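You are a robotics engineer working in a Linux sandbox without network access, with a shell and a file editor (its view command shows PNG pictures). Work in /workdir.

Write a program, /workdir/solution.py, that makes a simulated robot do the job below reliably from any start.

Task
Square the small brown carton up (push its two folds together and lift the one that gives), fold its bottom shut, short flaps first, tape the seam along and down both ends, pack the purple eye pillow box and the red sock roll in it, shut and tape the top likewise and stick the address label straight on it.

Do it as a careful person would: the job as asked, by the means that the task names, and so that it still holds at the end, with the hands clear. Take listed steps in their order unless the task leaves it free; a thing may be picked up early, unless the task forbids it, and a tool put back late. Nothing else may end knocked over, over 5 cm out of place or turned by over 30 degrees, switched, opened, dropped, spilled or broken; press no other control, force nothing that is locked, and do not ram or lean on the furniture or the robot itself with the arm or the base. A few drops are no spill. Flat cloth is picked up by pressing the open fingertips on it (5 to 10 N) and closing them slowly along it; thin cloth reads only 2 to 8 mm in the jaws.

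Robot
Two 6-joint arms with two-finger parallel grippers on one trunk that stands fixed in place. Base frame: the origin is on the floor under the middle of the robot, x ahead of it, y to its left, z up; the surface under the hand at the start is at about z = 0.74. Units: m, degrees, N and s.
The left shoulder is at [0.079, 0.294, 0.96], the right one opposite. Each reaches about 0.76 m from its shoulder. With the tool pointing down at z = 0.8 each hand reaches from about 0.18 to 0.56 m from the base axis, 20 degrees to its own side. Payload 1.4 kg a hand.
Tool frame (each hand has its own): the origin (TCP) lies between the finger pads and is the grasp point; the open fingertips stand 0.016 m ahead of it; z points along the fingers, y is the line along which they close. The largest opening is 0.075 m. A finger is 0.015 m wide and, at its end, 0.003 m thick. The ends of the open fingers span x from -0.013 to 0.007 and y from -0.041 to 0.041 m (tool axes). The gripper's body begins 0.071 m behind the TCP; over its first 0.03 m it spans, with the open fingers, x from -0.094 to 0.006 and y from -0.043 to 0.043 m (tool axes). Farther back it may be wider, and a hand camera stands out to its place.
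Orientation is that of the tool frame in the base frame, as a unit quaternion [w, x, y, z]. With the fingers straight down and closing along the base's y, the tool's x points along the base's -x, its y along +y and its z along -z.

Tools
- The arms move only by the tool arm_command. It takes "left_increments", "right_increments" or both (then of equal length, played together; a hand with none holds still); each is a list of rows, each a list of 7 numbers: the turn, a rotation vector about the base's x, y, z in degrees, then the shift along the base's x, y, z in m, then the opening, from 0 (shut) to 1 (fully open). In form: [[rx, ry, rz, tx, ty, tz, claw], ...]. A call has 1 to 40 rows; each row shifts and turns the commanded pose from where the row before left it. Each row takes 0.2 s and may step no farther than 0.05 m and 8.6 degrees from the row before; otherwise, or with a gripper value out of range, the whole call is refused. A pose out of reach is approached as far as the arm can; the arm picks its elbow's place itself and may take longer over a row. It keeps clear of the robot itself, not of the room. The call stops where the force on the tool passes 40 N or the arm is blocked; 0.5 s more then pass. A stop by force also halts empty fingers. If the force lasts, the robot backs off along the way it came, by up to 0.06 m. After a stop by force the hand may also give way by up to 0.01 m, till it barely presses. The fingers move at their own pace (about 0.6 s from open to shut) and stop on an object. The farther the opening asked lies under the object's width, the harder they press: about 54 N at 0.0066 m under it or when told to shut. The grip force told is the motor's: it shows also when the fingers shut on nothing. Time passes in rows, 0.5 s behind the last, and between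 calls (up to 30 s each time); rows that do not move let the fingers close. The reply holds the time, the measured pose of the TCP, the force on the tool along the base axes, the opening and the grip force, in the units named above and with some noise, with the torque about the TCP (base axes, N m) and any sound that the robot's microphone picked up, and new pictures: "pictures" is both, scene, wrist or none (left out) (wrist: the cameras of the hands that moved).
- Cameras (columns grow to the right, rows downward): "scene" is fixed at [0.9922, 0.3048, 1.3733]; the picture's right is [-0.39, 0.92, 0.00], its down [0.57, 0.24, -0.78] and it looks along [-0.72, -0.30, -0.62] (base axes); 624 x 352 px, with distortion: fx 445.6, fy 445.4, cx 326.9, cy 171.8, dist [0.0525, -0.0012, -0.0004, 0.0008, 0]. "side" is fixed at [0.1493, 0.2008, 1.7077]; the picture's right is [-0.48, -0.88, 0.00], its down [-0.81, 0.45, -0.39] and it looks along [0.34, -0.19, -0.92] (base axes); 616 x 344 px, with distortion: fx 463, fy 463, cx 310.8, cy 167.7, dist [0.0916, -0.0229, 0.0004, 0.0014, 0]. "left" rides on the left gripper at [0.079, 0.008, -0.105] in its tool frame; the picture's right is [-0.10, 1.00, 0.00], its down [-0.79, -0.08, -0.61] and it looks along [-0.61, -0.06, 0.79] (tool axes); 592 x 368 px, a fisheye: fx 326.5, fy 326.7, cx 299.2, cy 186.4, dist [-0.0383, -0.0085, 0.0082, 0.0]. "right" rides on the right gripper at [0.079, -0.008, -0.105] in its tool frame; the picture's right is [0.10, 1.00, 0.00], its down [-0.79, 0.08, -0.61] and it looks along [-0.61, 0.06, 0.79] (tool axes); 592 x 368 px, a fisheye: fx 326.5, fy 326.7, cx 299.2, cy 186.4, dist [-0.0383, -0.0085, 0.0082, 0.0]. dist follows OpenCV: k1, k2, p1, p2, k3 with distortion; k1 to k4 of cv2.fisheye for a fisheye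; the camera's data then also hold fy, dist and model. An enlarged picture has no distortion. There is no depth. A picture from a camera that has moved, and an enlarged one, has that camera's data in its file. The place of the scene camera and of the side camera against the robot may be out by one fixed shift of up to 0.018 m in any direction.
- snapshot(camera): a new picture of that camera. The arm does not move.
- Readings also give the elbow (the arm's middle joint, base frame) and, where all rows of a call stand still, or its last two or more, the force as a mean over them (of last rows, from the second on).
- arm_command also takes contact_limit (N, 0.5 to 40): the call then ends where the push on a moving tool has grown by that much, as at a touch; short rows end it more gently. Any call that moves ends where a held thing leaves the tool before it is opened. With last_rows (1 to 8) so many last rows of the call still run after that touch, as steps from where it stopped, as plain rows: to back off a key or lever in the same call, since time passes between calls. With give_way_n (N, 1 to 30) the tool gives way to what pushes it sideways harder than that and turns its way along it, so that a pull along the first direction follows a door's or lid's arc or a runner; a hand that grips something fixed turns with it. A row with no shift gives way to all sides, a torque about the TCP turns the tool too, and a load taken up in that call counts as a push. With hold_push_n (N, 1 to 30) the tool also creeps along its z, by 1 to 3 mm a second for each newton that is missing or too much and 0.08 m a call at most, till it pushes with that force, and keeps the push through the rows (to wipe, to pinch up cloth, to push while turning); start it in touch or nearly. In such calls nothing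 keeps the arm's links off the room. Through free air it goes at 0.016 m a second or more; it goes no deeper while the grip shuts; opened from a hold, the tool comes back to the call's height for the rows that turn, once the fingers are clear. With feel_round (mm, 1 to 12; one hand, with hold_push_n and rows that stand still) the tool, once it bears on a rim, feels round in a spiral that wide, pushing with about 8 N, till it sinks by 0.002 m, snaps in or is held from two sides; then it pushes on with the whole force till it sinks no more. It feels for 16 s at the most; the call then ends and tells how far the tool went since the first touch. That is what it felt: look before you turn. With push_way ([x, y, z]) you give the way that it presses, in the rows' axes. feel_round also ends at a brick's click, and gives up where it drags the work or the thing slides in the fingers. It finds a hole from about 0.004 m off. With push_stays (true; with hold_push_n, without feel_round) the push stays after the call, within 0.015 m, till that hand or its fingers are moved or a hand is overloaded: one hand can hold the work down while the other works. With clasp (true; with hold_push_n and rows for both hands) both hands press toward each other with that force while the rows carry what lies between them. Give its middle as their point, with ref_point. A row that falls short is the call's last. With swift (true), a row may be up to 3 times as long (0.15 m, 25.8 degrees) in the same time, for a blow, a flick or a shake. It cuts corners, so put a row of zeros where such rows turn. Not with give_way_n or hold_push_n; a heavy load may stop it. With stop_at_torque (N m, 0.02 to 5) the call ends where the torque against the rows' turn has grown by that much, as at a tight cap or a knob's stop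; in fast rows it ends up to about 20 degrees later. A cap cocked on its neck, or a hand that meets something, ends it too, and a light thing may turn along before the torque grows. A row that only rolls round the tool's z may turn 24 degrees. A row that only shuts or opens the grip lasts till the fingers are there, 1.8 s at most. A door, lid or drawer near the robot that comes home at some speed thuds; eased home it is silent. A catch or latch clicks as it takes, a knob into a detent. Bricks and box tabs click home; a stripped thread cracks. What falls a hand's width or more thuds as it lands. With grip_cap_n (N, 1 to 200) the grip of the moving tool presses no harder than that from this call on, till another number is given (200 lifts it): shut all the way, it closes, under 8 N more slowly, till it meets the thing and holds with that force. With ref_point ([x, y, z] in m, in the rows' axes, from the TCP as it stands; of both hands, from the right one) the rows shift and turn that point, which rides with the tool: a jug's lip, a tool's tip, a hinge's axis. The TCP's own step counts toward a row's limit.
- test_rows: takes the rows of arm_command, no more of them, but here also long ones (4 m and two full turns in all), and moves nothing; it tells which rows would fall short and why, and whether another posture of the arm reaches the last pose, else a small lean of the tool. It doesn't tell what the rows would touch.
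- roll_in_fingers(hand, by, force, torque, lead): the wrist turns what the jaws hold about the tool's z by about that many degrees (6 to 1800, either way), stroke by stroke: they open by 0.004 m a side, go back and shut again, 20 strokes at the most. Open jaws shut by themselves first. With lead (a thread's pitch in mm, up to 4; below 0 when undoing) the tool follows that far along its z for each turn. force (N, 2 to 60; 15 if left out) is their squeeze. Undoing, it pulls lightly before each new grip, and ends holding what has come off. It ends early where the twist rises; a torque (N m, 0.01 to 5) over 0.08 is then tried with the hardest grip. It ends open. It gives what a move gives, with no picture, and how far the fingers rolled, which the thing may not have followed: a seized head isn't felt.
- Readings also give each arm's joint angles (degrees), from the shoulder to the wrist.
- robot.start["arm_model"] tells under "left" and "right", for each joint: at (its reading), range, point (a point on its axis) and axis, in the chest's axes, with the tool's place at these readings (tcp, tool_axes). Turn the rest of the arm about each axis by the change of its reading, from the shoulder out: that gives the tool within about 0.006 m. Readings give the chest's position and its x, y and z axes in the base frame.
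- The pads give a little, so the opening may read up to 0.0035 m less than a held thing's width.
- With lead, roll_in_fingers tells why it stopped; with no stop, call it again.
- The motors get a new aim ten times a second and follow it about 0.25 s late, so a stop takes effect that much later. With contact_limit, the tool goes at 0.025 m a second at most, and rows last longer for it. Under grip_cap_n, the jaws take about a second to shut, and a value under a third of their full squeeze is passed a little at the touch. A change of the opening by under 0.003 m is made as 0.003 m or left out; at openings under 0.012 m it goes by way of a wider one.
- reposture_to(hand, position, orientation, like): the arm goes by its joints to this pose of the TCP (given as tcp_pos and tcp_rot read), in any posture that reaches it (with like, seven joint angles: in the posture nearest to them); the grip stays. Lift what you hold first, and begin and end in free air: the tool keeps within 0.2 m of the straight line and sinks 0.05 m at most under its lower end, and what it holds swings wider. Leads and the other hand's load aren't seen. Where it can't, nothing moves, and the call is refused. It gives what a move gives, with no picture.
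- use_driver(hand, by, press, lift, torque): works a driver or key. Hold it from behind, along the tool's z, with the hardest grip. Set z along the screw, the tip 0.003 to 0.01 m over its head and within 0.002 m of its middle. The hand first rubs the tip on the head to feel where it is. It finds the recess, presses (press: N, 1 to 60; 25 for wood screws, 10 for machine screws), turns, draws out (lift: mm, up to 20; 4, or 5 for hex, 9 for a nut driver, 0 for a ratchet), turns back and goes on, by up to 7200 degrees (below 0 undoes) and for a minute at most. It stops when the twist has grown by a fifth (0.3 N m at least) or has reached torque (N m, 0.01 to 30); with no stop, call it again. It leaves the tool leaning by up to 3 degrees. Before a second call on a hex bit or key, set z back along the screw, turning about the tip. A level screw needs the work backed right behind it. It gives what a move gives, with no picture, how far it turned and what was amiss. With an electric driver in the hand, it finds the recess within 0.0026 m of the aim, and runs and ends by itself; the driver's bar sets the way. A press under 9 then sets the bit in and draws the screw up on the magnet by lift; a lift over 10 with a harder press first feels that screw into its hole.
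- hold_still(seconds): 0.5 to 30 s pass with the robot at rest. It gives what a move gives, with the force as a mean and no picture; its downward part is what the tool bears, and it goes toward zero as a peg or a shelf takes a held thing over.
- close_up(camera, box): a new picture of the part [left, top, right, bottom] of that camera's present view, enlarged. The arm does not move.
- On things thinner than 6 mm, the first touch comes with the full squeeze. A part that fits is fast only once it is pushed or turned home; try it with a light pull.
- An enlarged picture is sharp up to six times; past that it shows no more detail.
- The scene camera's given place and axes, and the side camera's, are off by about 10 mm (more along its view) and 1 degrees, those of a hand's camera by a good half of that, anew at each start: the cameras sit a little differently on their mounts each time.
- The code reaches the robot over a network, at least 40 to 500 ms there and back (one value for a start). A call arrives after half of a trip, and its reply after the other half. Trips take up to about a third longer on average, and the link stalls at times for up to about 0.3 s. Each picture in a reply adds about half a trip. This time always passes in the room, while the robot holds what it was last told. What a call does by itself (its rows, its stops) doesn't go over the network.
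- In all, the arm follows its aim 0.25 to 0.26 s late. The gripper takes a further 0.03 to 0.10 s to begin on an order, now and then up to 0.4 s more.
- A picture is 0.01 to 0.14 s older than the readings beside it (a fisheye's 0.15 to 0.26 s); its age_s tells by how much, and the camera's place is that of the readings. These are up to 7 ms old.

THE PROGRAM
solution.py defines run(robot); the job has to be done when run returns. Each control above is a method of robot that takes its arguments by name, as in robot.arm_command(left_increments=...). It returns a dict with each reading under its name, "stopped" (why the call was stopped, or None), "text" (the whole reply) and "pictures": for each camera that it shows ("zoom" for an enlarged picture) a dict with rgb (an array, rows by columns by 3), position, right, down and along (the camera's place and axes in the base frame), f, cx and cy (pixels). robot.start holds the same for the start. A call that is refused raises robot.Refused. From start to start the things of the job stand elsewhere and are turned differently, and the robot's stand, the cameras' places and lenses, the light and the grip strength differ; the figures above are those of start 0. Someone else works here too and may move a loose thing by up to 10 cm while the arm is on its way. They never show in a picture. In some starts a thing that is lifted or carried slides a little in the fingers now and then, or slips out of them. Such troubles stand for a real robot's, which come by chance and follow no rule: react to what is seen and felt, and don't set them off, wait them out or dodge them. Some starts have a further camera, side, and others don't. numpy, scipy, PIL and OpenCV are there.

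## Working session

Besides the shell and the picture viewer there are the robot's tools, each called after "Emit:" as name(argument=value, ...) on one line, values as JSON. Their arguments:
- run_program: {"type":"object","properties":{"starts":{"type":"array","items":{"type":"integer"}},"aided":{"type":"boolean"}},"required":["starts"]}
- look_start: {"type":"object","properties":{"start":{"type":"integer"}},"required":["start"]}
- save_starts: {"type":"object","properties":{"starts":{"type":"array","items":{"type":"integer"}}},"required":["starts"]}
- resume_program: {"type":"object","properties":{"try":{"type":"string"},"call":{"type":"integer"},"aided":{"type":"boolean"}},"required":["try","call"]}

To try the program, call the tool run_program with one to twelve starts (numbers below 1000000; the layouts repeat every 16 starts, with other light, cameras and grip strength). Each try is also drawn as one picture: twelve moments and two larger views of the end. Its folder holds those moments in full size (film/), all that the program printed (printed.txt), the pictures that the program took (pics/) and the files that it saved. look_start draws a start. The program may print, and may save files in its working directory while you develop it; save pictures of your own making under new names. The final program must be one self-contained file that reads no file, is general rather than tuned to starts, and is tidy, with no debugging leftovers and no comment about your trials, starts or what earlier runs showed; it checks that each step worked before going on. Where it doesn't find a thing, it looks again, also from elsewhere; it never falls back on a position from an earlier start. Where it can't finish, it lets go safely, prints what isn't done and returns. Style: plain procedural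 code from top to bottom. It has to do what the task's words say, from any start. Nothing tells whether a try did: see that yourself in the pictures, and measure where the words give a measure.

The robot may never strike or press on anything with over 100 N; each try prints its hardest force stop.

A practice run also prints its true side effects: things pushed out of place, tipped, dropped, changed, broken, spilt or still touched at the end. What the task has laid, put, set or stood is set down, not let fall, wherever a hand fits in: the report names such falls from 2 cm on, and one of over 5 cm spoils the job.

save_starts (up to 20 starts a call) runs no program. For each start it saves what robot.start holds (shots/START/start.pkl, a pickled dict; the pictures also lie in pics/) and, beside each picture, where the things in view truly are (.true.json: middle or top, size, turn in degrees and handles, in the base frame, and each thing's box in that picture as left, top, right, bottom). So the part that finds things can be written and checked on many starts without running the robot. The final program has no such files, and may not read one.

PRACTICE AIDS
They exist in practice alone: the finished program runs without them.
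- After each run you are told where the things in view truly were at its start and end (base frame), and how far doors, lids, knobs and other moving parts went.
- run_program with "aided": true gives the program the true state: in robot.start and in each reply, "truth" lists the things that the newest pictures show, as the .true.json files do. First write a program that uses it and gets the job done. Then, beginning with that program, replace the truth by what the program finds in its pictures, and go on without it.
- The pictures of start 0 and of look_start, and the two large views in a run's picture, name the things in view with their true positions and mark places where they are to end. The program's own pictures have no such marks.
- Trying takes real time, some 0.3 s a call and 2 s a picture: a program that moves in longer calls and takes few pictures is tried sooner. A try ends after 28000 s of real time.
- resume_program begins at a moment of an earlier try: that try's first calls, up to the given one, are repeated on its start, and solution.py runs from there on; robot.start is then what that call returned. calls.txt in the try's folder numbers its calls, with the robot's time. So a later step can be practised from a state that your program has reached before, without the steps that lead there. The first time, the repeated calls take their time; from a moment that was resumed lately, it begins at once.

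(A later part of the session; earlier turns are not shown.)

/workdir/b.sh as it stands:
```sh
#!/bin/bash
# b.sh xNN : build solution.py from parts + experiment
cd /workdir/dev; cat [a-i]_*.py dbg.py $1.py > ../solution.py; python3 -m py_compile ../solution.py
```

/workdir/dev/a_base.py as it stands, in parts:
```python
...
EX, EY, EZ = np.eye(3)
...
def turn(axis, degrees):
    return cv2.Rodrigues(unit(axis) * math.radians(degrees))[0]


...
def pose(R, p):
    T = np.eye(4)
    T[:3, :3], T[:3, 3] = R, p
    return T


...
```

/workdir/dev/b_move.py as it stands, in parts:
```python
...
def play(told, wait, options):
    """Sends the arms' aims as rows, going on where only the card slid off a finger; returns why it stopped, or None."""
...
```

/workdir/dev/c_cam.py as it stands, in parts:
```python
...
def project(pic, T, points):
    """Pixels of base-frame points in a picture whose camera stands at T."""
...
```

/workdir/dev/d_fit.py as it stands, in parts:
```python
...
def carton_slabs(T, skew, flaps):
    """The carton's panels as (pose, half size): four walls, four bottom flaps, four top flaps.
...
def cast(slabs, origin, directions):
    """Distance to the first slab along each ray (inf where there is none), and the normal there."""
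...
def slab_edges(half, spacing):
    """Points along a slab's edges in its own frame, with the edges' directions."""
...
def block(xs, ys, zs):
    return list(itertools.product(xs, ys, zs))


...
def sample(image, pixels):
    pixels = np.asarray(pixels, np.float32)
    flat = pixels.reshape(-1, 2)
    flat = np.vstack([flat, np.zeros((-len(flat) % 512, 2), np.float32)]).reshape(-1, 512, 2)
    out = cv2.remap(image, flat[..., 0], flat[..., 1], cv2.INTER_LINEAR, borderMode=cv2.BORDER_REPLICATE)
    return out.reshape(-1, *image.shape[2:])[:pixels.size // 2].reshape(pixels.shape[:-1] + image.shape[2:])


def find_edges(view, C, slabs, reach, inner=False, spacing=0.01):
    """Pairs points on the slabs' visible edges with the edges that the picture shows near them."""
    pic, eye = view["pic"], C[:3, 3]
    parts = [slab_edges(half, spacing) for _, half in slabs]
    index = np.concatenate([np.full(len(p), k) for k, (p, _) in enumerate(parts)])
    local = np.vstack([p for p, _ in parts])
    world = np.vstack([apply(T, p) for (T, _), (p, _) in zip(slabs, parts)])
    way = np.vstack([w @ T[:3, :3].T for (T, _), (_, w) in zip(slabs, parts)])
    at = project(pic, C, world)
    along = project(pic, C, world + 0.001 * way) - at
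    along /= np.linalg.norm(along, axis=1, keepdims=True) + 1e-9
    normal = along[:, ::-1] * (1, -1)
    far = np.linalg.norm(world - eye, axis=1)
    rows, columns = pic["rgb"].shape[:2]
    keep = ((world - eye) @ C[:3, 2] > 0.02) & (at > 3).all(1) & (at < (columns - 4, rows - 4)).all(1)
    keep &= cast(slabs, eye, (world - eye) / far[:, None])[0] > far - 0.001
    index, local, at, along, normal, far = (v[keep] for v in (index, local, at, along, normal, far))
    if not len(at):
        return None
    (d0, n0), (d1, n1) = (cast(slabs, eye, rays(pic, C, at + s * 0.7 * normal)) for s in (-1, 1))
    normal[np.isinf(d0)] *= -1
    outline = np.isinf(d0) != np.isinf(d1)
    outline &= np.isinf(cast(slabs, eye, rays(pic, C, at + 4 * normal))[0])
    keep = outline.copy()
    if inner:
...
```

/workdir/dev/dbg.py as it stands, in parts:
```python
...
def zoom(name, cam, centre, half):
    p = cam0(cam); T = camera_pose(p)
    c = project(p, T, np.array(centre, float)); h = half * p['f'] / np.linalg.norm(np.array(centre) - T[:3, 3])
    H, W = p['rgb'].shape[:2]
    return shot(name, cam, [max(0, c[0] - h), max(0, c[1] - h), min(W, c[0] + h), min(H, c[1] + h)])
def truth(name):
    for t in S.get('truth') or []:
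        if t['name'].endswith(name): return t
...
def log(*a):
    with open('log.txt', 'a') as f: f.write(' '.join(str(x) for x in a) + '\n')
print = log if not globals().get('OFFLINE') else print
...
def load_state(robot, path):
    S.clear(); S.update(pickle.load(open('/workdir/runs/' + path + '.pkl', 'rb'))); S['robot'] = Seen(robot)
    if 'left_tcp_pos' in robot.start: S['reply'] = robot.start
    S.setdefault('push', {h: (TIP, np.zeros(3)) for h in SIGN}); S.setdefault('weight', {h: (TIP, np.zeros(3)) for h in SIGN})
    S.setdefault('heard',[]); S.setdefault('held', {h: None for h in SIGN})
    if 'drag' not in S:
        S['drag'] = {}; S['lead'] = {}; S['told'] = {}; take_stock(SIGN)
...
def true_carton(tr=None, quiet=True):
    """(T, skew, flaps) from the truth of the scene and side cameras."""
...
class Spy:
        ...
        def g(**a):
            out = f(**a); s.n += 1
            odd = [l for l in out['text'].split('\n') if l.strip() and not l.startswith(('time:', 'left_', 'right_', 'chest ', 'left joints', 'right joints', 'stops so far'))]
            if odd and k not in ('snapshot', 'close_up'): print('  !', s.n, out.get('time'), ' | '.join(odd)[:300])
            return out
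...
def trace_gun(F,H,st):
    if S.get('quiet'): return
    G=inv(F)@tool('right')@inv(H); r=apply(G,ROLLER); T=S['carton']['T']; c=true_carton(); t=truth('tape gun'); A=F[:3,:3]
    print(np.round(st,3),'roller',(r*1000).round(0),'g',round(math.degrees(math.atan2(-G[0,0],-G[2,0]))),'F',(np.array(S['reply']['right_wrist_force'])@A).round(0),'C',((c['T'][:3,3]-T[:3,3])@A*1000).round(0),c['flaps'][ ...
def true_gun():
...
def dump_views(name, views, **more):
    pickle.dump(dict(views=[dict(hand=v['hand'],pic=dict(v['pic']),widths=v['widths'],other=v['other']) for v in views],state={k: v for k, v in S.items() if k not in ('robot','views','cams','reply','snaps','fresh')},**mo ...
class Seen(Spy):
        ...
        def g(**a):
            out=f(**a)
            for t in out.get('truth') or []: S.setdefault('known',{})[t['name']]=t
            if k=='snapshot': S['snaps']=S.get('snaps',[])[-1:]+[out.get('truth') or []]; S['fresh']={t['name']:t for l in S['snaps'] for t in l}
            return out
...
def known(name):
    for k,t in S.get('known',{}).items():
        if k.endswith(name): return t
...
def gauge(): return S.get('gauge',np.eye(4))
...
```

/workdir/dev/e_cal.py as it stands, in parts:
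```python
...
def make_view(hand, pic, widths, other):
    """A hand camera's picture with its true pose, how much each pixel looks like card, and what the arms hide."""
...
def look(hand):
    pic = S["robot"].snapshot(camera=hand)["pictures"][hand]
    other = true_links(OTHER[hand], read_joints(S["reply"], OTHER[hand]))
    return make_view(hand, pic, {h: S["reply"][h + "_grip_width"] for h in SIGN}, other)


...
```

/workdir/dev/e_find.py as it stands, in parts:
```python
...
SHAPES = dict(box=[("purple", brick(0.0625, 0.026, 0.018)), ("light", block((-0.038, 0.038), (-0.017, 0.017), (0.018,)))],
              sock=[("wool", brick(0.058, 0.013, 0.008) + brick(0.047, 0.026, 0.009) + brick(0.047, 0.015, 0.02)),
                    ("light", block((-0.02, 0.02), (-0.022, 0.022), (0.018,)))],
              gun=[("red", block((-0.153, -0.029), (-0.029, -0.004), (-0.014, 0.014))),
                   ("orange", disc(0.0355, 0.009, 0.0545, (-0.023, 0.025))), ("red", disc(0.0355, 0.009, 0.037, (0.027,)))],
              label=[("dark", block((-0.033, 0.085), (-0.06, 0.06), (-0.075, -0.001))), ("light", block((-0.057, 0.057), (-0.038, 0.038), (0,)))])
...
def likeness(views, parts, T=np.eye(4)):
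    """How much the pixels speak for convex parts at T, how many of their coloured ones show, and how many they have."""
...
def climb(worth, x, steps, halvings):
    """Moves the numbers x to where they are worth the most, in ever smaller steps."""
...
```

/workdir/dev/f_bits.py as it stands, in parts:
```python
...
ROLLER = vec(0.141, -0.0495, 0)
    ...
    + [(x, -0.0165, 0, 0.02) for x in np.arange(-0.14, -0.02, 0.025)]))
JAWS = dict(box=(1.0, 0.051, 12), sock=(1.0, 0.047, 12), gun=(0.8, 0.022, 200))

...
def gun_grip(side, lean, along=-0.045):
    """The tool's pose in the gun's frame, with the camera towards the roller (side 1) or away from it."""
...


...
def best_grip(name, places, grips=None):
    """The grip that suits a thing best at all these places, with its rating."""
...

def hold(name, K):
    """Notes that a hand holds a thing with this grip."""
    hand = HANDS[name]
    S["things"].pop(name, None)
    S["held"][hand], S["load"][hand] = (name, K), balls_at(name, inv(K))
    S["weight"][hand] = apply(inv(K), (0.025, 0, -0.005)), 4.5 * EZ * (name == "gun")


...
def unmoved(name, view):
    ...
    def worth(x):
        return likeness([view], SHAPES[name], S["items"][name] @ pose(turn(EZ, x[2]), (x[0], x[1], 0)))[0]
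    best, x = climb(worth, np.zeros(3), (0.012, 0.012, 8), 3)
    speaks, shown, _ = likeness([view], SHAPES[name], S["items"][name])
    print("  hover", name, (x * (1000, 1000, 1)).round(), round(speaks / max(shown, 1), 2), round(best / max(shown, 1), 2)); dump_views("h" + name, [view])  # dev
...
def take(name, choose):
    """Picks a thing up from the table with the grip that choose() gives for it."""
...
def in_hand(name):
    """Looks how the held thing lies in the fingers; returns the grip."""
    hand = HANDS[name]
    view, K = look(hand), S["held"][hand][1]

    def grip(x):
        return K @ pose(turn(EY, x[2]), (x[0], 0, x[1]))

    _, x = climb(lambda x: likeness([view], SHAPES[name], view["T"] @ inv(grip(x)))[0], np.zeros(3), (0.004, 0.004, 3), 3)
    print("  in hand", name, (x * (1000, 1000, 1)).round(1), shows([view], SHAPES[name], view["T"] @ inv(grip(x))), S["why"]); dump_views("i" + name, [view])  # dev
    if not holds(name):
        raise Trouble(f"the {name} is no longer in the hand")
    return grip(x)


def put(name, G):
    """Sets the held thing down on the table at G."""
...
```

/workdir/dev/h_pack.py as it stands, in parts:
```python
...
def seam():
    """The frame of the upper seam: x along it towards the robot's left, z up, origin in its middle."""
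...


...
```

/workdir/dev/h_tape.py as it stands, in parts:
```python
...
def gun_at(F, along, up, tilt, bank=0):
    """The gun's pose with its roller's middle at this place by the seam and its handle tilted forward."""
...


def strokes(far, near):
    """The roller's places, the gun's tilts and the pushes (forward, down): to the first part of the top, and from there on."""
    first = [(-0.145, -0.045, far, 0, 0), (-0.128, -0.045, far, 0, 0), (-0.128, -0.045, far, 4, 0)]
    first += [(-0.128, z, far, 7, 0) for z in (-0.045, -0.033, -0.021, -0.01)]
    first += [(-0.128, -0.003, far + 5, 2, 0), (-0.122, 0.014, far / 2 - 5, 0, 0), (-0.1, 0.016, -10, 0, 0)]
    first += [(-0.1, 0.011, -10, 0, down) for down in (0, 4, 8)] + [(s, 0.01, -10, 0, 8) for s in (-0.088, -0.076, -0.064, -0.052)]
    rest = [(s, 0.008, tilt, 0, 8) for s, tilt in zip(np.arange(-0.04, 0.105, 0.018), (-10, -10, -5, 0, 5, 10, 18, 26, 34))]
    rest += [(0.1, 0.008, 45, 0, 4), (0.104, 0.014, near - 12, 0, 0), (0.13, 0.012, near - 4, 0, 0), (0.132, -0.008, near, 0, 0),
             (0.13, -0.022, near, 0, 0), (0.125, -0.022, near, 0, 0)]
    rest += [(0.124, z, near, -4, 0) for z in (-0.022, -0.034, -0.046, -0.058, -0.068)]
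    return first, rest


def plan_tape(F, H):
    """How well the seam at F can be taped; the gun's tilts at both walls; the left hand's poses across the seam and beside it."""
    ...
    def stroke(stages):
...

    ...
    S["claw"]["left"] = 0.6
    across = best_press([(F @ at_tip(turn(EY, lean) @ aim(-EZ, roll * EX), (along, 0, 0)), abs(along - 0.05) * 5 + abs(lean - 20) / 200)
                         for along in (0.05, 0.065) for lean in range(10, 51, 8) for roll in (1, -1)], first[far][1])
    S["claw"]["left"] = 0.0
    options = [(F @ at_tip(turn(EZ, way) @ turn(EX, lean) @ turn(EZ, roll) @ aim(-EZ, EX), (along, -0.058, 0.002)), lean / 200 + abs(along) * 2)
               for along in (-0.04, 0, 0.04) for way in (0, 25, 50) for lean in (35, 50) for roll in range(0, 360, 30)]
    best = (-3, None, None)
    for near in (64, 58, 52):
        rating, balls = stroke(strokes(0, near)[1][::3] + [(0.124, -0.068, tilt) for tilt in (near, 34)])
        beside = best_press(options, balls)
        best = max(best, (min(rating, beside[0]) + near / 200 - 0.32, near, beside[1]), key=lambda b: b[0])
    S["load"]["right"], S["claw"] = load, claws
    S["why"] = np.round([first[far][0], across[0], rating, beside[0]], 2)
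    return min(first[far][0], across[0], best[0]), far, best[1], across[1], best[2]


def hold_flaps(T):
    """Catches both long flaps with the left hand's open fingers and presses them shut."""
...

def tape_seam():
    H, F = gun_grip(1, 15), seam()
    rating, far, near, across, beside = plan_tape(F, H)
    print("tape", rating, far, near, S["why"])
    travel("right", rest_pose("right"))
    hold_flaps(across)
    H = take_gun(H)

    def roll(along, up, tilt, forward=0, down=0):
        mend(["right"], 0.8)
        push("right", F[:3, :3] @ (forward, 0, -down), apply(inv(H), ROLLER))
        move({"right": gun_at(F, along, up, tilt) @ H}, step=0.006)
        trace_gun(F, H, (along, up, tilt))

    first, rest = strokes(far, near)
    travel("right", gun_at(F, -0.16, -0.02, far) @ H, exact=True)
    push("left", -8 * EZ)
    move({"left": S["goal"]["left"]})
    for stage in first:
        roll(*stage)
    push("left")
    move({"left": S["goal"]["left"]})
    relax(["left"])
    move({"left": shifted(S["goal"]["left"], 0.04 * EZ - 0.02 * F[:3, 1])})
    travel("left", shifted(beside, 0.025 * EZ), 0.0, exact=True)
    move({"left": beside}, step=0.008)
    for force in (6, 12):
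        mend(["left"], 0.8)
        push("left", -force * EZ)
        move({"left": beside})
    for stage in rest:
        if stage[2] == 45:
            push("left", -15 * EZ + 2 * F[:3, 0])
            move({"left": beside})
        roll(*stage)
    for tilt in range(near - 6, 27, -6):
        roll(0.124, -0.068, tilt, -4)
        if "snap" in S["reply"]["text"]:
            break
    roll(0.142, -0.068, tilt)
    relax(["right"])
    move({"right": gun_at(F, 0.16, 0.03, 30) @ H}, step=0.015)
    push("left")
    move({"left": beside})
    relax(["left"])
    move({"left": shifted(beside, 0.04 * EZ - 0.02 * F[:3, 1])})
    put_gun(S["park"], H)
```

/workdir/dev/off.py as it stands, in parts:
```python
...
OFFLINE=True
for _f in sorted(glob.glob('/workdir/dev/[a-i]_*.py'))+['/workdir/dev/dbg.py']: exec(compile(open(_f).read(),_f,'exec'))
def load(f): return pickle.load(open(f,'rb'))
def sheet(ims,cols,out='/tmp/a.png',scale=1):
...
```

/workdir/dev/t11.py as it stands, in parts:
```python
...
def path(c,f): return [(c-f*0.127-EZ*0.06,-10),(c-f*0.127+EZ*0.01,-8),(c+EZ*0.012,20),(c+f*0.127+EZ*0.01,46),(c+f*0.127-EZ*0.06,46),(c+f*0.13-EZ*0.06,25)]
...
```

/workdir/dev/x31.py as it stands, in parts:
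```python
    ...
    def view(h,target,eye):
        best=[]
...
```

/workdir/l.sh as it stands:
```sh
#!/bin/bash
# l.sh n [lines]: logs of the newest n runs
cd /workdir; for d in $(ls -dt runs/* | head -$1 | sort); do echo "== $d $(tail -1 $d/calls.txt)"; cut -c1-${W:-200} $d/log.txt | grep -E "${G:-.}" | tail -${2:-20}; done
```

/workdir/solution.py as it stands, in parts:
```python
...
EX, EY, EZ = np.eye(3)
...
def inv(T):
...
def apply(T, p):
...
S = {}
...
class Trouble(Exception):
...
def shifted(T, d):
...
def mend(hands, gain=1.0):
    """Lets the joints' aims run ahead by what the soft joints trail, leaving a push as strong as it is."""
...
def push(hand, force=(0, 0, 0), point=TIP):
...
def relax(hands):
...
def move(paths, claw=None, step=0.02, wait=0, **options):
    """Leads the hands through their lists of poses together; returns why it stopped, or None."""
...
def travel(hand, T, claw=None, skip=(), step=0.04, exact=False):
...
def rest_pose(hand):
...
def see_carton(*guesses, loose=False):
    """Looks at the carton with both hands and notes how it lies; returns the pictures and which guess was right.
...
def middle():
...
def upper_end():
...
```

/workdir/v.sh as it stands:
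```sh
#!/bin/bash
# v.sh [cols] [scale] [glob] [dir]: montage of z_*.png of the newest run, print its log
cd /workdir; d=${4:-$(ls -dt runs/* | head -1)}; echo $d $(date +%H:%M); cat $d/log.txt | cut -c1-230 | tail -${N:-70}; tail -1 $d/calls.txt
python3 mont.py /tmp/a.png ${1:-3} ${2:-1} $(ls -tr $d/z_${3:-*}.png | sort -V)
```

```bash
cd /workdir && python3 - <<'E'
p='dev/h_tape.py'; s=open(p).read()
s=s.replace("for z in (-0.022, -0.034, -0.046, -0.058, -0.068)]","for z in np.linspace(-0.022, -0.046 if upper_end() else -0.056, 4)]")
s=s.replace('''        rating, balls = stroke(strokes(0, near)[1][::3] + [(0.124, -0.068, tilt) for tilt in (near, 34)])
''','''        rest = strokes(0, near)[1]
        rating, balls = stroke(rest[::3] + [(*rest[-1][:2], tilt) for tilt in (near, 34)])
''')
a=s.index('def tape_seam')
s=s[:a]+'''def tape_seam():
    """Holds the long flaps shut and runs the gun up one end wall, along the seam and down the other, where it cuts the tape."""
    H, F = gun_grip(1, 15), seam()
    rating, far, near, across, beside = plan_tape(F, H)
    print("tape", round(rating, 2), far, near, S["why"])  # dev
    if rating < -0.2:
        raise Trouble("the hands cannot reach along the seam")
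    first, rest = strokes(far, near)
    travel("right", rest_pose("right"))
    hold_flaps(across)
    take("gun", lambda: best_grip("gun", [S["items"]["gun"]], [gun_grip(1, 15)]))
    travel("right", gun_at(F, -0.16, -0.02, far) @ H, exact=True)
    H = in_hand("gun")

    def roll(along, up, tilt, forward=0, down=0):
        mend(["right"], 0.8)
        push("right", F[:3, :3] @ (forward, 0, -down), apply(inv(H), ROLLER))
        move({"right": gun_at(F, along, up, tilt) @ H}, step=0.006)

    def lift_left():
        push("left")
        move({"left": S["goal"]["left"]})
        relax(["left"])
        move({"left": shifted(S["goal"]["left"], 0.04 * EZ - 0.02 * F[:3, 1])})

    roll(-0.16, -0.02, far)
    push("left", -8 * EZ)
    move({"left": S["goal"]["left"]})
    S["heard"] = []
    for stage in first:
        roll(*stage)
    trace_gun(F, H, stage)  # dev
    lift_left()
    travel("left", shifted(beside, 0.025 * EZ), 0.0, exact=True)
    move({"left": beside}, step=0.008)
    for force in (6, 12):
        mend(["left"], 0.8)
        push("left", -force * EZ)
        move({"left": beside})
    for stage in rest:
        if stage[2] == 45:
            push("left", -15 * EZ + 2 * F[:3, 0])
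            move({"left": beside})
            trace_gun(F, H, stage)  # dev
        roll(*stage)
    trace_gun(F, H, stage)  # dev
    for tilt in range(near - 6, 21, -6):
        if S["heard"][-1:] != ["snap"]:
            stage = (*stage[:2], tilt)
            roll(*stage, -4)
    print("heard", S["heard"], stage)  # dev
    roll(0.145, *stage[1:3])
    relax(["right"])
    lift_left()
    travel("left", rest_pose("left"))
    put("gun", S["items"]["gun"])
'''
open(p,'w').write(s)
p='dev/f_bits.py'; s=open(p).read()
s=s.replace('''dump_views("i" + name, [view])  # dev''','''dump_views("i" + name, [view]); t = known(name); t and print("  true", (apply(inv(gauge() @ np.eye(4)) @ view["T"] @ inv(K), (0, 0, 0)) - t["centre"]) @ (view["T"] @ inv(K))[:3, :3] * -1000, apply(K @ inv(grip(x)), (0, 0, 0)) * 1000)  # dev''')
open(p,'w').write(s)
p='dev/dbg.py'; s=open(p).read()
s=s.replace("T=S['carton']['T']; c=true_carton(); t=truth('tape gun')","T=S['carton']['T']; c=true_carton(); c['T']=gauge()@c['T']; t=truth('tape gun')").replace("(apply(inv(F),t['centre'])-G","(apply(inv(F)@gauge(),t['centre'])-G")
open(p,'w').write(s)
E
cat > dev/x48.py <<'E'
def taping():
    tape_seam(); see_carton(); zoom('t1','scene',middle()+(0,0,0.03),0.15)
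@guarded
def run(robot):
    load_state(robot,RUN+'/long'); S['n0']=N0
    stage('taped',taping)
E
cat > r.sh <<'E'
#!/bin/bash
# r.sh xNN run state : build with RUN/N0 set from the log of that run; prints the call to resume from
cd /workdir; n=$(grep "^== $3 " runs/$2/log.txt | tail -1 | awk '{print $NF}'); ./b.sh $1; echo "RUN='$2'; N0=$n; STATE='$3'" >> solution.py; echo "resume $2 $n"
E
chmod +x r.sh; ./r.sh x48 078_start34 long; sed -n 1,12p dev/h_pack.py
```

```text
resume 078_start34 225


# ---------------------------------------------------------------- packing

SIZES = dict(box=vec(0.125, 0.052, 0.036), sock=vec(0.116, 0.052, 0.04))


def seam():
    """The frame of the upper seam: x along it towards the robot's left, z up, origin in its middle."""
    T = S["carton"]["T"]
    along = unit(T[:3, 0] * (1, 1, 0)) * np.sign(T[1, 0])
    return pose(np.column_stack([along, np.cross(EZ, along), EZ]), middle() + EZ * (HEIGHT + BOARD) / 2)
```

Emit:
resume_program(try="078_start34", call=225, aided=true)

```text
start 34: the program ran to its end; ended at 452 s after 35 calls; force stops 0; side effects: mail carton back bottom is still touched; mail carton front bottom is still touched; picture: runs/079_start34/film.png
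truly, at the start (base frame, m): small brown carton middle [0.379, 0.129, 0.742], turned -89.0 degrees; purple eye pillow box middle [0.356, 0.342, 0.758], turned 92.0 degrees; small brown carton inside top [0.334, 0.128, 0.818], turned -89.0 degrees; red sock roll middle [0.371, -0.178, 0.76], turned -87.0 degrees; address label middle [0.499, 0.44, 0.815], turned -105.0 degrees; small brown carton back bottom flap middle [0.292, -0.022, 0.751], turned to 0.0 degrees (shut 90.0, open 0.0); small brown carton back wall middle [0.381, -0.021, 0.751], turned to 178.0 degrees (shut 90.0, open 0.0); small brown carton left bottom flap middle [0.294, 0.163, 0.748], turned to 0.0 degrees (shut 90.0, open 0.0); small brown carton front bottom flap middle [0.29, 0.128, 0.742], turned to 0.0 degrees (shut 90.0, open 0.0); small brown carton right wall middle [0.381, -0.056, 0.744], turned to 2.0 degrees (shut 90.0, open 0.0); small brown carton left wall middle [0.379, 0.164, 0.748], turned to 2.0 degrees (shut 90.0, open 0.0); label feeder middle [0.525, 0.433, 0.777], turned -105.0 degrees; small brown carton left top flap middle [0.464, 0.165, 0.748], turned to 0.0 degrees (shut 90.0, open 0.0); small brown carton back top flap middle [0.47, -0.02, 0.751], turned to 0.0 degrees (shut 90.0, open 0.0); small brown carton front top flap middle [0.468, 0.13, 0.742], turned to 0.0 degrees (shut 90.0, open 0.0)
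truly, at the end (base frame, m): small brown carton middle [0.374, -0.168, 0.866], turned -47.0 degrees; purple eye pillow box middle [0.356, 0.342, 0.758], turned 92.0 degrees; small brown carton inside top [0.431, -0.116, 0.911], turned -47.0 degrees; red sock roll middle [0.375, -0.325, 0.76], turned -88.0 degrees; address label middle [0.499, 0.44, 0.815], turned -105.0 degrees; small brown carton left bottom flap middle [0.381, -0.061, 0.913], turned to 90.0 degrees (shut 90.0, open 0.0); small brown carton front bottom flap middle [0.402, -0.142, 0.917], turned to 90.3 degrees (shut 90.0, open 0.0); small brown carton back bottom flap middle [0.459, -0.089, 0.917], turned to 90.3 degrees (shut 90.0, open 0.0); small brown carton left wall middle [0.355, -0.033, 0.866], turned to 90.3 degrees (shut 90.0, open 0.0); red tape gun middle [0.521, -0.478, 0.769], turned 49.0 degrees; small brown carton back wall middle [0.487, -0.063, 0.866], turned to 89.7 degrees (shut 90.0, open 0.0); small brown carton right bottom flap middle [0.48, -0.17, 0.913], turned to 90.0 degrees (shut 90.0, open 0.0); small brown carton left top flap middle [0.355, -0.034, 0.782], turned to 1.2 degrees (shut 90.0, open 0.0); small brown carton right wall middle [0.506, -0.197, 0.866], turned to 90.3 degrees (shut 90.0, open 0.0); small brown carton front top flap middle [0.375, -0.167, 0.778], turned to 0.8 degrees (shut 90.0, open 0.0); small brown carton back top flap middle [0.486, -0.064, 0.778], turned to 2.1 degrees (shut 90.0, open 0.0)
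truly, parts that move: small brown carton back bottom flap turns from 90 (shut) to 0 (open) degrees: 0 at the start, -5.4 to 90.3 on the way, 90.3 at the end; small brown carton back wall turns from 90 (shut) to 0 (open) degrees: 178 at the start, 45 to 178 on the way, 89.7 at the end; small brown carton left bottom flap turns from 90 (shut) to 0 (open) degrees: 0 at the start, 0 to 147.3 on the way, 90 at the end; small brown carton front bottom flap turns from 90 (shut) to 0 (open) degrees: 0 at the start, -6.5 to 90.3 on the way, 90.3 at the end; small brown carton right wall turns from 90 (shut) to 0 (open) degrees: 2 at the start, 2 to 135 on the way, 90.3 at the end; small brown carton left wall turns from 90 (shut) to 0 (open) degrees: 2 at the start, 2 to 135 on the way, 90.3 at the end; small brown carton left top flap turns from 90 (shut) to 0 (open) degrees: 0 at the start, 0 to 3.6 on the way, 1.2 at the end; small brown carton back top flap turns from 90 (shut) to 0 (open) degrees: 0 at the start, 0 to 8.9 on the way, 2.1 at the end
```

```bash
cd /workdir && ./v.sh 2 1
```

```text
runs/079_start34 03:56
tape 0.62 -50 58 [0.62 1.01 1.04 0.72]
gun [ 0.539 -0.469] 51 0.68/0.98 off [ 6 -6  0] 1.6 tilt 0
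  hover gun [24.  3.  0.] 0.21 0.24
gun [ 0.536 -0.469] 52 0.66/0.99 off [ 5 -4  0] 2.4 tilt 0
  hover gun [24.  0.  0.] 0.22 0.24
gun [ 0.535 -0.468] 51 0.66/0.99 off [ 5 -2  0] 1.2 tilt 0
  hover gun [21. -6. -2.] 0.22 0.25
gun [ 0.536 -0.469] 53 0.67/0.98 off [ 5 -3  0] 2.7 tilt 0
  hover gun [21.  0. -2.] 0.21 0.24
TROUBLE the gun does not stay in the hand [('stage', 2254), ('taping', 2266), ('tape_seam', 1967), ('take', 1205)]
260 451.7 s snapshotls: cannot access 'runs/079_start34/z_*.png': No such file or directory
Traceback (most recent call last):
  File "/workdir/mont.py", line 15, in <module>
    mont(sys.argv[4:],sys.argv[1],int(sys.argv[2]),float(sys.argv[3]))
    ~~~~^^^^^^^^^^^^^^^^^^^^^^^^^^^^^^^^^^^^^^^^^^^^^^^^^^^^^^^^^^^^^^
  File "/workdir/mont.py", line 5, in mont
    w=max(i.width for i in ims); h=max(i.height for i in ims)
ValueError: max() iterable argument is empty
```

```bash
cd /workdir && cat dev/off.py | head -20; cat > dev/t50.py <<'E'
import sys; sys.path.insert(0,'/workdir/dev')
from off import *
def views_of(path):
    d=pickle.load(open(path,'rb')); S.clear(); S.update(d['state']); return [make_view(v['hand'],v['pic'],v['widths'],v['other']) for v in d['views']],d
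def overlay(v,parts,T):
    im=v['pic']['rgb'].copy(); hid=v['hidden']>0; im[hid]=im[hid]//4*3+np.uint8([0,0,50])
    for c,p in parts: cv2.polylines(im,[cv2.convexHull(project(v['pic'],v['C'],apply(T,p)).astype(np.int32))],True,(0,255,0),1)
    return im
if __name__=='__main__':
    ims=[]
    for f in ('079_start34/v_hgun','078_start34/v_hgun'):
        (v,),d=views_of(f'/workdir/runs/{f}.pkl'); ims.append(overlay(v,SHAPES['gun'],S['items']['gun']))
    Image.fromarray(np.hstack(ims)).save('/tmp/a.png')
E
python3 dev/t50.py
```

```text
import glob,pickle,sys,os,json
OFFLINE=True
for _f in sorted(glob.glob('/workdir/dev/[a-i]_*.py'))+['/workdir/dev/dbg.py']: exec(compile(open(_f).read(),_f,'exec'))
def load(f): return pickle.load(open(f,'rb'))
def sheet(ims,cols,out='/tmp/a.png',scale=1):
    ims=[cv2.resize(i,None,fx=scale,fy=scale) if scale!=1 else i for i in ims]
    h=max(i.shape[0] for i in ims); w=max(i.shape[1] for i in ims)
    M=np.zeros((h*((len(ims)+cols-1)//cols),w*cols,3),np.uint8)
    for k,i in enumerate(ims):
        if i.ndim==2: i=np.dstack([i]*3)
        M[(k//cols)*h:(k//cols)*h+i.shape[0],(k%cols)*w:(k%cols)*w+i.shape[1]]=i
    cv2.imwrite(out,M[...,::-1])
```

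View /tmp/a.png

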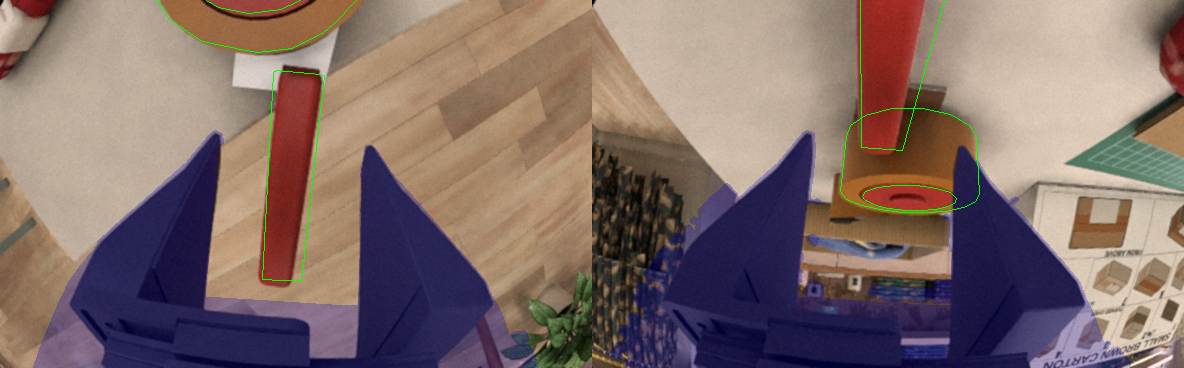

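```bash
cd /workdir && python3 - <<'E'
p='dev/f_bits.py'; s=open(p).read()
s=s.replace('''        return likeness([view], SHAPES[name], S["items"][name] @ pose(turn(EZ, x[2]), (x[0], x[1], 0)))[0]
    best, x = climb(worth, np.zeros(3), (0.012, 0.012, 8), 3)
    speaks, shown, _ = likeness([view], SHAPES[name], S["items"][name])''','''        return likeness([view], NEAR[name], S["items"][name] @ pose(turn(EZ, x[2]), (x[0], x[1], 0)))[0]
    best, x = climb(worth, np.zeros(3), (0.012, 0.012, 8), 3)
    speaks, shown, _ = likeness([view], NEAR[name], S["items"][name])''')
s=s.replace("likeness([view], SHAPES[name], view[\"T\"] @ inv(grip(x)))[0], np.zeros(3)","likeness([view], NEAR[name], view[\"T\"] @ inv(grip(x)))[0], np.zeros(3)")
s=s.replace('''JAWS = dict(''','''NEAR = dict(SHAPES, gun=[("red", block((-0.153, -0.029), (-0.0275, -0.0055), (-0.014, 0.014)))])
JAWS = dict(''')
s=s.replace('''            hold(name, K)
            move(''','''            hold(name, K)
            name == "gun" and (in_hand(name), dump_views("j" + name, [look(hand)]))  # dev
            move(''')
open(p,'w').write(s)
E
./r.sh x48 078_start34 long
```

```text
resume 078_start34 225
```

Emit:
resume_program(try="078_start34", call=225, aided=true)

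```text
start 34: the program ran to its end; ended at 542 s after 103 calls; force stops 0; side effects: none; picture: runs/080_start34/film.png
truly, at the start (base frame, m): small brown carton middle [0.379, 0.129, 0.742], turned -89.0 degrees; purple eye pillow box middle [0.356, 0.342, 0.758], turned 92.0 degrees; small brown carton inside top [0.334, 0.128, 0.818], turned -89.0 degrees; red sock roll middle [0.371, -0.178, 0.76], turned -87.0 degrees; address label middle [0.499, 0.44, 0.815], turned -105.0 degrees; small brown carton back bottom flap middle [0.292, -0.022, 0.751], turned to 0.0 degrees (shut 90.0, open 0.0); small brown carton back wall middle [0.381, -0.021, 0.751], turned to 178.0 degrees (shut 90.0, open 0.0); small brown carton left bottom flap middle [0.294, 0.163, 0.748], turned to 0.0 degrees (shut 90.0, open 0.0); small brown carton front bottom flap middle [0.29, 0.128, 0.742], turned to 0.0 degrees (shut 90.0, open 0.0); small brown carton right wall middle [0.381, -0.056, 0.744], turned to 2.0 degrees (shut 90.0, open 0.0); small brown carton left wall middle [0.379, 0.164, 0.748], turned to 2.0 degrees (shut 90.0, open 0.0); label feeder middle [0.525, 0.433, 0.777], turned -105.0 degrees; small brown carton left top flap middle [0.464, 0.165, 0.748], turned to 0.0 degrees (shut 90.0, open 0.0); small brown carton back top flap middle [0.47, -0.02, 0.751], turned to 0.0 degrees (shut 90.0, open 0.0); small brown carton front top flap middle [0.468, 0.13, 0.742], turned to 0.0 degrees (shut 90.0, open 0.0)
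truly, at the end (base frame, m): small brown carton middle [0.397, -0.183, 0.866], turned -46.0 degrees; purple eye pillow box middle [0.356, 0.342, 0.758], turned 92.0 degrees; small brown carton inside top [0.452, -0.13, 0.911], turned -46.0 degrees; red sock roll middle [0.375, -0.325, 0.76], turned -88.0 degrees; address label middle [0.499, 0.44, 0.815], turned -105.0 degrees; small brown carton front bottom flap middle [0.415, -0.165, 0.945], turned to 42.5 degrees (shut 90.0, open 0.0); small brown carton left bottom flap middle [0.401, -0.08, 0.914], turned to 88.6 degrees (shut 90.0, open 0.0); small brown carton left wall middle [0.376, -0.052, 0.866], turned to 87.4 degrees (shut 90.0, open 0.0); small brown carton back bottom flap middle [0.489, -0.102, 0.94], turned to 53.2 degrees (shut 90.0, open 0.0); small brown carton right bottom flap middle [0.507, -0.183, 0.914], turned to 89.3 degrees (shut 90.0, open 0.0); small brown carton back wall middle [0.511, -0.08, 0.866], turned to 92.6 degrees (shut 90.0, open 0.0); small brown carton left top flap middle [0.376, -0.053, 0.782], turned to 1.2 degrees (shut 90.0, open 0.0); small brown carton front top flap middle [0.397, -0.183, 0.778], turned to 0.9 degrees (shut 90.0, open 0.0); small brown carton right wall middle [0.532, -0.212, 0.866], turned to 87.4 degrees (shut 90.0, open 0.0); small brown carton back top flap middle [0.511, -0.08, 0.778], turned to 0.1 degrees (shut 90.0, open 0.0); small brown carton right top flap middle [0.532, -0.212, 0.782], turned to -0.0 degrees (shut 90.0, open 0.0)
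truly, parts that move: small brown carton back bottom flap turns from 90 (shut) to 0 (open) degrees: 0 at the start, 0 to 90.3 on the way, 53.2 at the end; small brown carton back wall turns from 90 (shut) to 0 (open) degrees: 178 at the start, 87.6 to 178 on the way, 92.6 at the end; small brown carton left bottom flap turns from 90 (shut) to 0 (open) degrees: 0 at the start, 0 to 90.1 on the way, 88.6 at the end; small brown carton front bottom flap turns from 90 (shut) to 0 (open) degrees: 0 at the start, 0 to 90.3 on the way, 42.5 at the end; small brown carton right wall turns from 90 (shut) to 0 (open) degrees: 2 at the start, 2 to 92.4 on the way, 87.4 at the end; small brown carton left wall turns from 90 (shut) to 0 (open) degrees: 2 at the start, 2 to 92.4 on the way, 87.4 at the end; small brown carton left top flap turns from 90 (shut) to 0 (open) degrees: 0 at the start, 0 to 1.3 on the way, 1.2 at the end; small brown carton back top flap turns from 90 (shut) to 0 (open) degrees: 0 at the start, -1.5 to 3.6 on the way, 0.1 at the end
```

```bash
cd /workdir && ./l.sh 1 30; cat > dev/t51.py <<'E'
from t50 import *
d=sorted(glob.glob('/workdir/runs/*'))[-1]; ims=[]
for f in ('jgun','igun'):
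    (v,),_=views_of(f'{d}/v_{f}.pkl'); ims.append(overlay(v,NEAR['gun'],v['T']@inv(S['held']['right'][1])))
ims.append(cv2.resize(np.array(Image.open(d+'/z_t1.png')),(368,368)))
Image.fromarray(np.hstack(ims)).save('/tmp/a.png')
E
python3 dev/t51.py
```

```text
== runs/080_start34 328 541.7 s close_up
tape 0.62 -50 58 [0.62 1.01 1.04 0.72]
gun [ 0.538 -0.469] 51 0.67/0.98 off [ 6 -5  0] 0.9 tilt 0
  hover gun [0. 0. 0.] 0.85 0.85
took gun 0.75 r t 417.2 p [ 0.5212 -0.5147  0.7605] err [-0.6 -0.4 -1.5] 0.2 F [-2.4, -0.1, 2.1] w 0.0218 m 26 
  in hand gun [  2.    0.  -11.2] False -0.03/0.41
  true [-5.7029  4.456   0.9804] [-4.024  0.     7.76 ]
  in hand gun [ -2.   4. -18.] False -0.06/0.41
  true [-0.0945  0.9953  3.701 ] [-4.8668  0.     18.0071]
[ -0.052   0.01  -10.      0.      8.   ] roller [-63.  -4.   6.] g -8 F [-6. -2.  2.] C [ 4. -8. -0.] [90. 90. 90. 90.] slip [ -4. -17.   5.]
[ 0.1    0.008 45.     0.     4.   ] roller [142.   8. -64.] g 30 F [ 2.  1. -0.] C [11. -7. -0.] [42. 90. 90. 90.] slip [  4. -13.   4.]
[ 0.124 -0.056 58.    -4.     0.   ] roller [115.  -1. -56.] g 58 F [ 5. -1. -2.] C [-10. -12.  -0.] [42. 90. 90. 90.] slip [  1. -12.   1.]
heard [] (0.124, np.float64(-0.056), 22)
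9 see t 537 mid [ 0.453 -0.126  0.867] hd 44.9 sk 94.2 sh 0.49 0.93/0.94 d [ 23 -14] 2.2 | off [ 1 -7  0] 0.3 sk 87 [42 89 53 89  1  1  0  0]
10 see t 541 mid [ 0.463 -0.135  0.867] hd 45.5 sk 94.2 sh 0.60 0.93/0.96 d [ 34 -23] 2.8 | off [ 11 -16   0] 0.3 sk 87 [42 89 53 89  1  1  0  0]
== taped t 541 real 254 call 328
```

View /tmp/a.png

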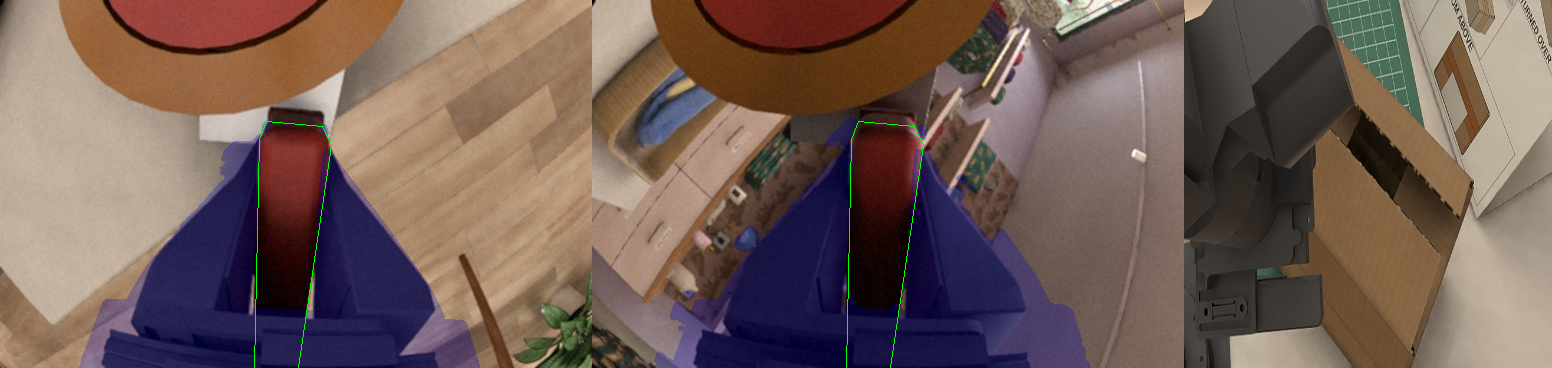

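```bash
cd /workdir
python3 - <<'E'
p='dev/d_fit.py'; s=open(p).read()
s=s.replace('''def find_edges(view, C, slabs, reach, inner=False, spacing=0.01):
    """Pairs points on the slabs' visible edges with the edges that the picture shows near them."""''','''def find_edges(view, C, slabs, reach, inner=False, only=None):
    """Pairs points on the visible edges of the slabs, or of only one, with the edges that the picture shows near them."""''')
s=s.replace("parts = [slab_edges(half, spacing) for _, half in slabs]","parts = [slab_edges(half, 0.01) for _, half in slabs]")
s=s.replace('''    keep &= cast(slabs, eye, (world - eye) / far[:, None])[0] > far - 0.001
''','''    keep &= only is None or index == only
    keep[keep] = cast(slabs, eye, (world - eye)[keep] / far[keep, None])[0] > far[keep] - 0.001
''')
open(p,'w').write(s)
E
cat > dev/t52.py <<'E'
from t50 import *
for f in ('jgun','igun'):
    (v,),_=views_of(f'/workdir/runs/080_start34/v_{f}.pkl'); K=S['held']['right'][1]
    hub=[SHAPES['gun'][2]]
    w=lambda x: likeness([v],hub,v['T']@inv(K)@pose(np.eye(3),(x[0],x[2],x[1])))
    b,x=climb(lambda x:w(x)[0],np.zeros(3),(0.004,0.004,0.002),4); print(f,x*1000,w(x),w(np.zeros(3)))
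def support(views,T,skew,flaps,k,reach=3):
    tot=0
    for v in views:
        e=find_edges(v,v['C'],carton_slabs(T,skew,flaps),reach,True,4+k)
        if e: tot+=((e['weight']*np.exp(-0.5*(e['offset']/1.5)**2)-0.2)*e['open']).sum()
    return tot
if __name__=='__main__':
  for f in ('078_start33/v_c06','078_start33/v_c07','078_start34/v_c07','078_start34/v_c08','078_start35/v_c07','078_start35/v_c08','080_start34/v_c09','078_start35/v_c06'):
    views,d=views_of(f'/workdir/runs/{f}.pkl'); c=S['carton']; tr=d['true']; fl=np.array(c['flaps'],float); t=time.time(); out=[]
    for k in (0,2,1,3):
        A=np.arange(-12,135,3.); sc=[]
        for a in A: g=fl.copy(); g[k]=a; sc.append(support(views,c['T'],c['skew'],g,k))
        sc=np.array(sc); i=sc.argmax(); fl[k]=A[i]; other=sc[np.abs(A-A[i])>10]
        out.append(f"{k}: {A[i]:.0f}/{tr['flaps'][k]:.0f} ({sc[i]:.0f},{other.max():.0f})")
    print(f,out,round(time.time()-t,1))
E
python3 dev/t52.py
```

```text
jgun [-2.   0.5  1.5] [ 7899.6699  8276.     44062.    ] [ 6578.9067  6744.     43206.    ]
igun [-2.5  -2.5   2.75] [ 8318.999  8464.    41789.   ] [ 6712.6416  6744.     43206.    ]
078_start33/v_c06 ['0: 0/-2 (11,4)', '2: 0/-2 (7,3)', '1: 81/95 (5,4)', '3: 93/95 (20,15)'] 3.0
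078_start33/v_c07 ['0: 51/40 (9,6)', '2: 45/45 (9,-1)', '1: 48/89 (7,2)', '3: 105/89 (5,3)'] 2.8
078_start34/v_c07 ['0: 0/-2 (18,13)', '2: 0/-2 (16,3)', '1: 78/85 (8,7)', '3: 87/88 (25,18)'] 2.9
078_start34/v_c08 ['0: 39/38 (28,17)', '2: 45/45 (26,14)', '1: 48/87 (9,5)', '3: 87/88 (9,6)'] 2.8
078_start35/v_c07 ['0: 0/-1 (16,7)', '2: 0/-1 (15,6)', '1: 51/96 (15,13)', '3: 96/96 (22,13)'] 2.9
078_start35/v_c08 ['0: 39/41 (36,26)', '2: 45/46 (27,16)', '1: 90/92 (4,4)', '3: 90/89 (9,9)'] 3.1
080_start34/v_c09 ['0: 42/42 (24,16)', '2: 51/53 (18,12)', '1: 117/89 (3,3)', '3: 90/89 (6,5)'] 2.9
078_start35/v_c06 ['0: 0/0 (15,5)', '2: 3/0 (16,1)', '1: 0/0 (18,9)', '3: 117/-0 (6,3)'] 2.8
```

```bash
cd /workdir && cat > dev/t53.py <<'E'
from t50 import *
ims=[]
for f in ('078_start33/v_c06','078_start35/v_c07'):
    views,d=views_of(f'/workdir/runs/{f}.pkl')
    for v in views:
        c=project(v['pic'],v['C'],middle()+(0,0,0.04)).astype(int); ims.append(v['pic']['rgb'][max(0,c[1]-120):c[1]+120,c[0]-150:c[0]+150])
sheet(ims,4,scale=1.25)
E
python3 dev/t53.py
```

```text
(no output)
```

View /tmp/a.png

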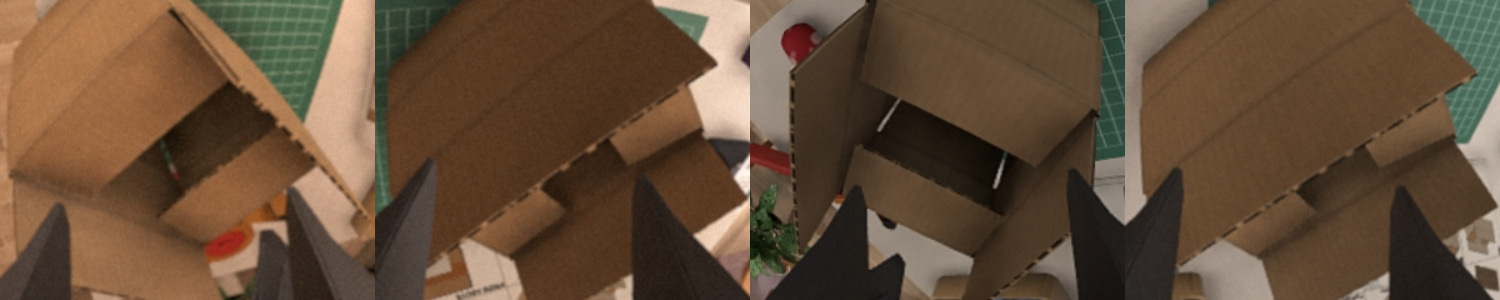

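```bash
cd /workdir && cat > dev/t54.py <<'E'
from t50 import *
def flap_contrast(view, slabs, k):
    """How clearly the picture shows card that ends at the three free edges of a flap."""
    (T, half), eye, t, total = slabs[4 + k], view["C"][:3, 3], np.linspace(-0.9, 0.9, 18)[:, None], 0
    for way, out in ((EX, EZ), (EZ, EX), (EZ, -EX)):
        points = apply(T, (t * way + out) * half)
        at, inner = (project(view["pic"], view["C"], p) for p in (points, points - 0.005 * T[:3, :3] @ out))
        along = np.gradient(at, axis=0)
        length = np.linalg.norm(along, axis=1)
        normal = along[:, ::-1] * (1, -1) / length[:, None]
        normal *= np.sign(((at - inner) * normal).sum(1))[:, None]
        far = np.linalg.norm(points - eye, axis=1)
        shown = cast(slabs[:4 + k] + slabs[5 + k:], eye, (points - eye) / far[:, None])[0] > far - 0.002
        shown &= (at > 4).all(1) & (at < np.array(view["hidden"].shape[::-1]) - 5).all(1) & (sample(view["hidden"], at) < 0.1)
        if shown.sum() > 3:
            step = max(np.linalg.norm((sample(view["tone"], at + (d + 1.5) * normal) - sample(view["tone"], at + (d - 1.5) * normal))[shown].mean(0)) for d in (-1.5, 0, 1.5))
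            card = sample(view["like"], at - 4 * normal)[shown].mean()
            total += (min(step, CLIP) * min(1, 2 * card) - BASE) * length[shown].sum()
    return total
CLIP,BASE=float(sys.argv[1]),float(sys.argv[2])
for f in ('078_start33/v_c06','078_start33/v_c07','078_start34/v_c07','078_start34/v_c08','078_start35/v_c07','078_start35/v_c08','080_start34/v_c09','078_start35/v_c06'):
    views,d=views_of(f'/workdir/runs/{f}.pkl'); c=S['carton']; tr=d['true']; fl=np.array(c['flaps'],float); t=time.time(); out=[]
    for k in (0,2,1,3):
        A=np.arange(-12,(135 if k%2 else 95),3.); sc=[]
        for a in A: g=fl.copy(); g[k]=a; sl=carton_slabs(c['T'],c['skew'],g); sc.append(sum(flap_contrast(v,sl,k) for v in views))
        sc=np.array(sc); i=sc.argmax(); fl[k]=A[i]; other=sc[np.abs(A-A[i])>10]
        out.append(f"{k}: {A[i]:.0f}/{tr['flaps'][k]:.0f} ({sc[i]:.0f},{other.max():.0f})")
    print(f[4:],' '.join(out),round(time.time()-t,1))
E
python3 dev/t54.py 0.5 0.1
```

```text
start33/v_c06 0: -3/-2 (91,34) 2: 0/-2 (142,46) 1: 87/95 (85,64) 3: 93/95 (87,22) 0.8
start33/v_c07 0: 45/40 (148,113) 2: 45/45 (115,64) 1: 90/89 (53,5) 3: 93/89 (43,5) 0.8
start34/v_c07 0: -3/-2 (179,12) 2: 3/-2 (127,78) 1: 81/85 (139,75) 3: 87/88 (92,26) 0.8
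start34/v_c08 0: 39/38 (132,68) 2: 45/45 (141,68) 1: 6/87 (96,38) 3: 87/88 (48,13) 0.8
start35/v_c07 0: 0/-1 (173,52) 2: -3/-1 (175,30) 1: 93/96 (114,104) 3: 93/96 (90,37) 0.9
start35/v_c08 0: 39/41 (170,98) 2: 45/46 (170,8) 1: 0/92 (60,45) 3: 90/89 (48,20) 0.7
start34/v_c09 0: 42/42 (163,83) 2: 51/53 (123,65) 1: -3/89 (57,33) 3: 90/89 (39,27) 0.8
start35/v_c06 0: -3/0 (236,86) 2: 0/0 (123,81) 1: 0/0 (116,69) 3: 3/-0 (54,9) 0.7
```

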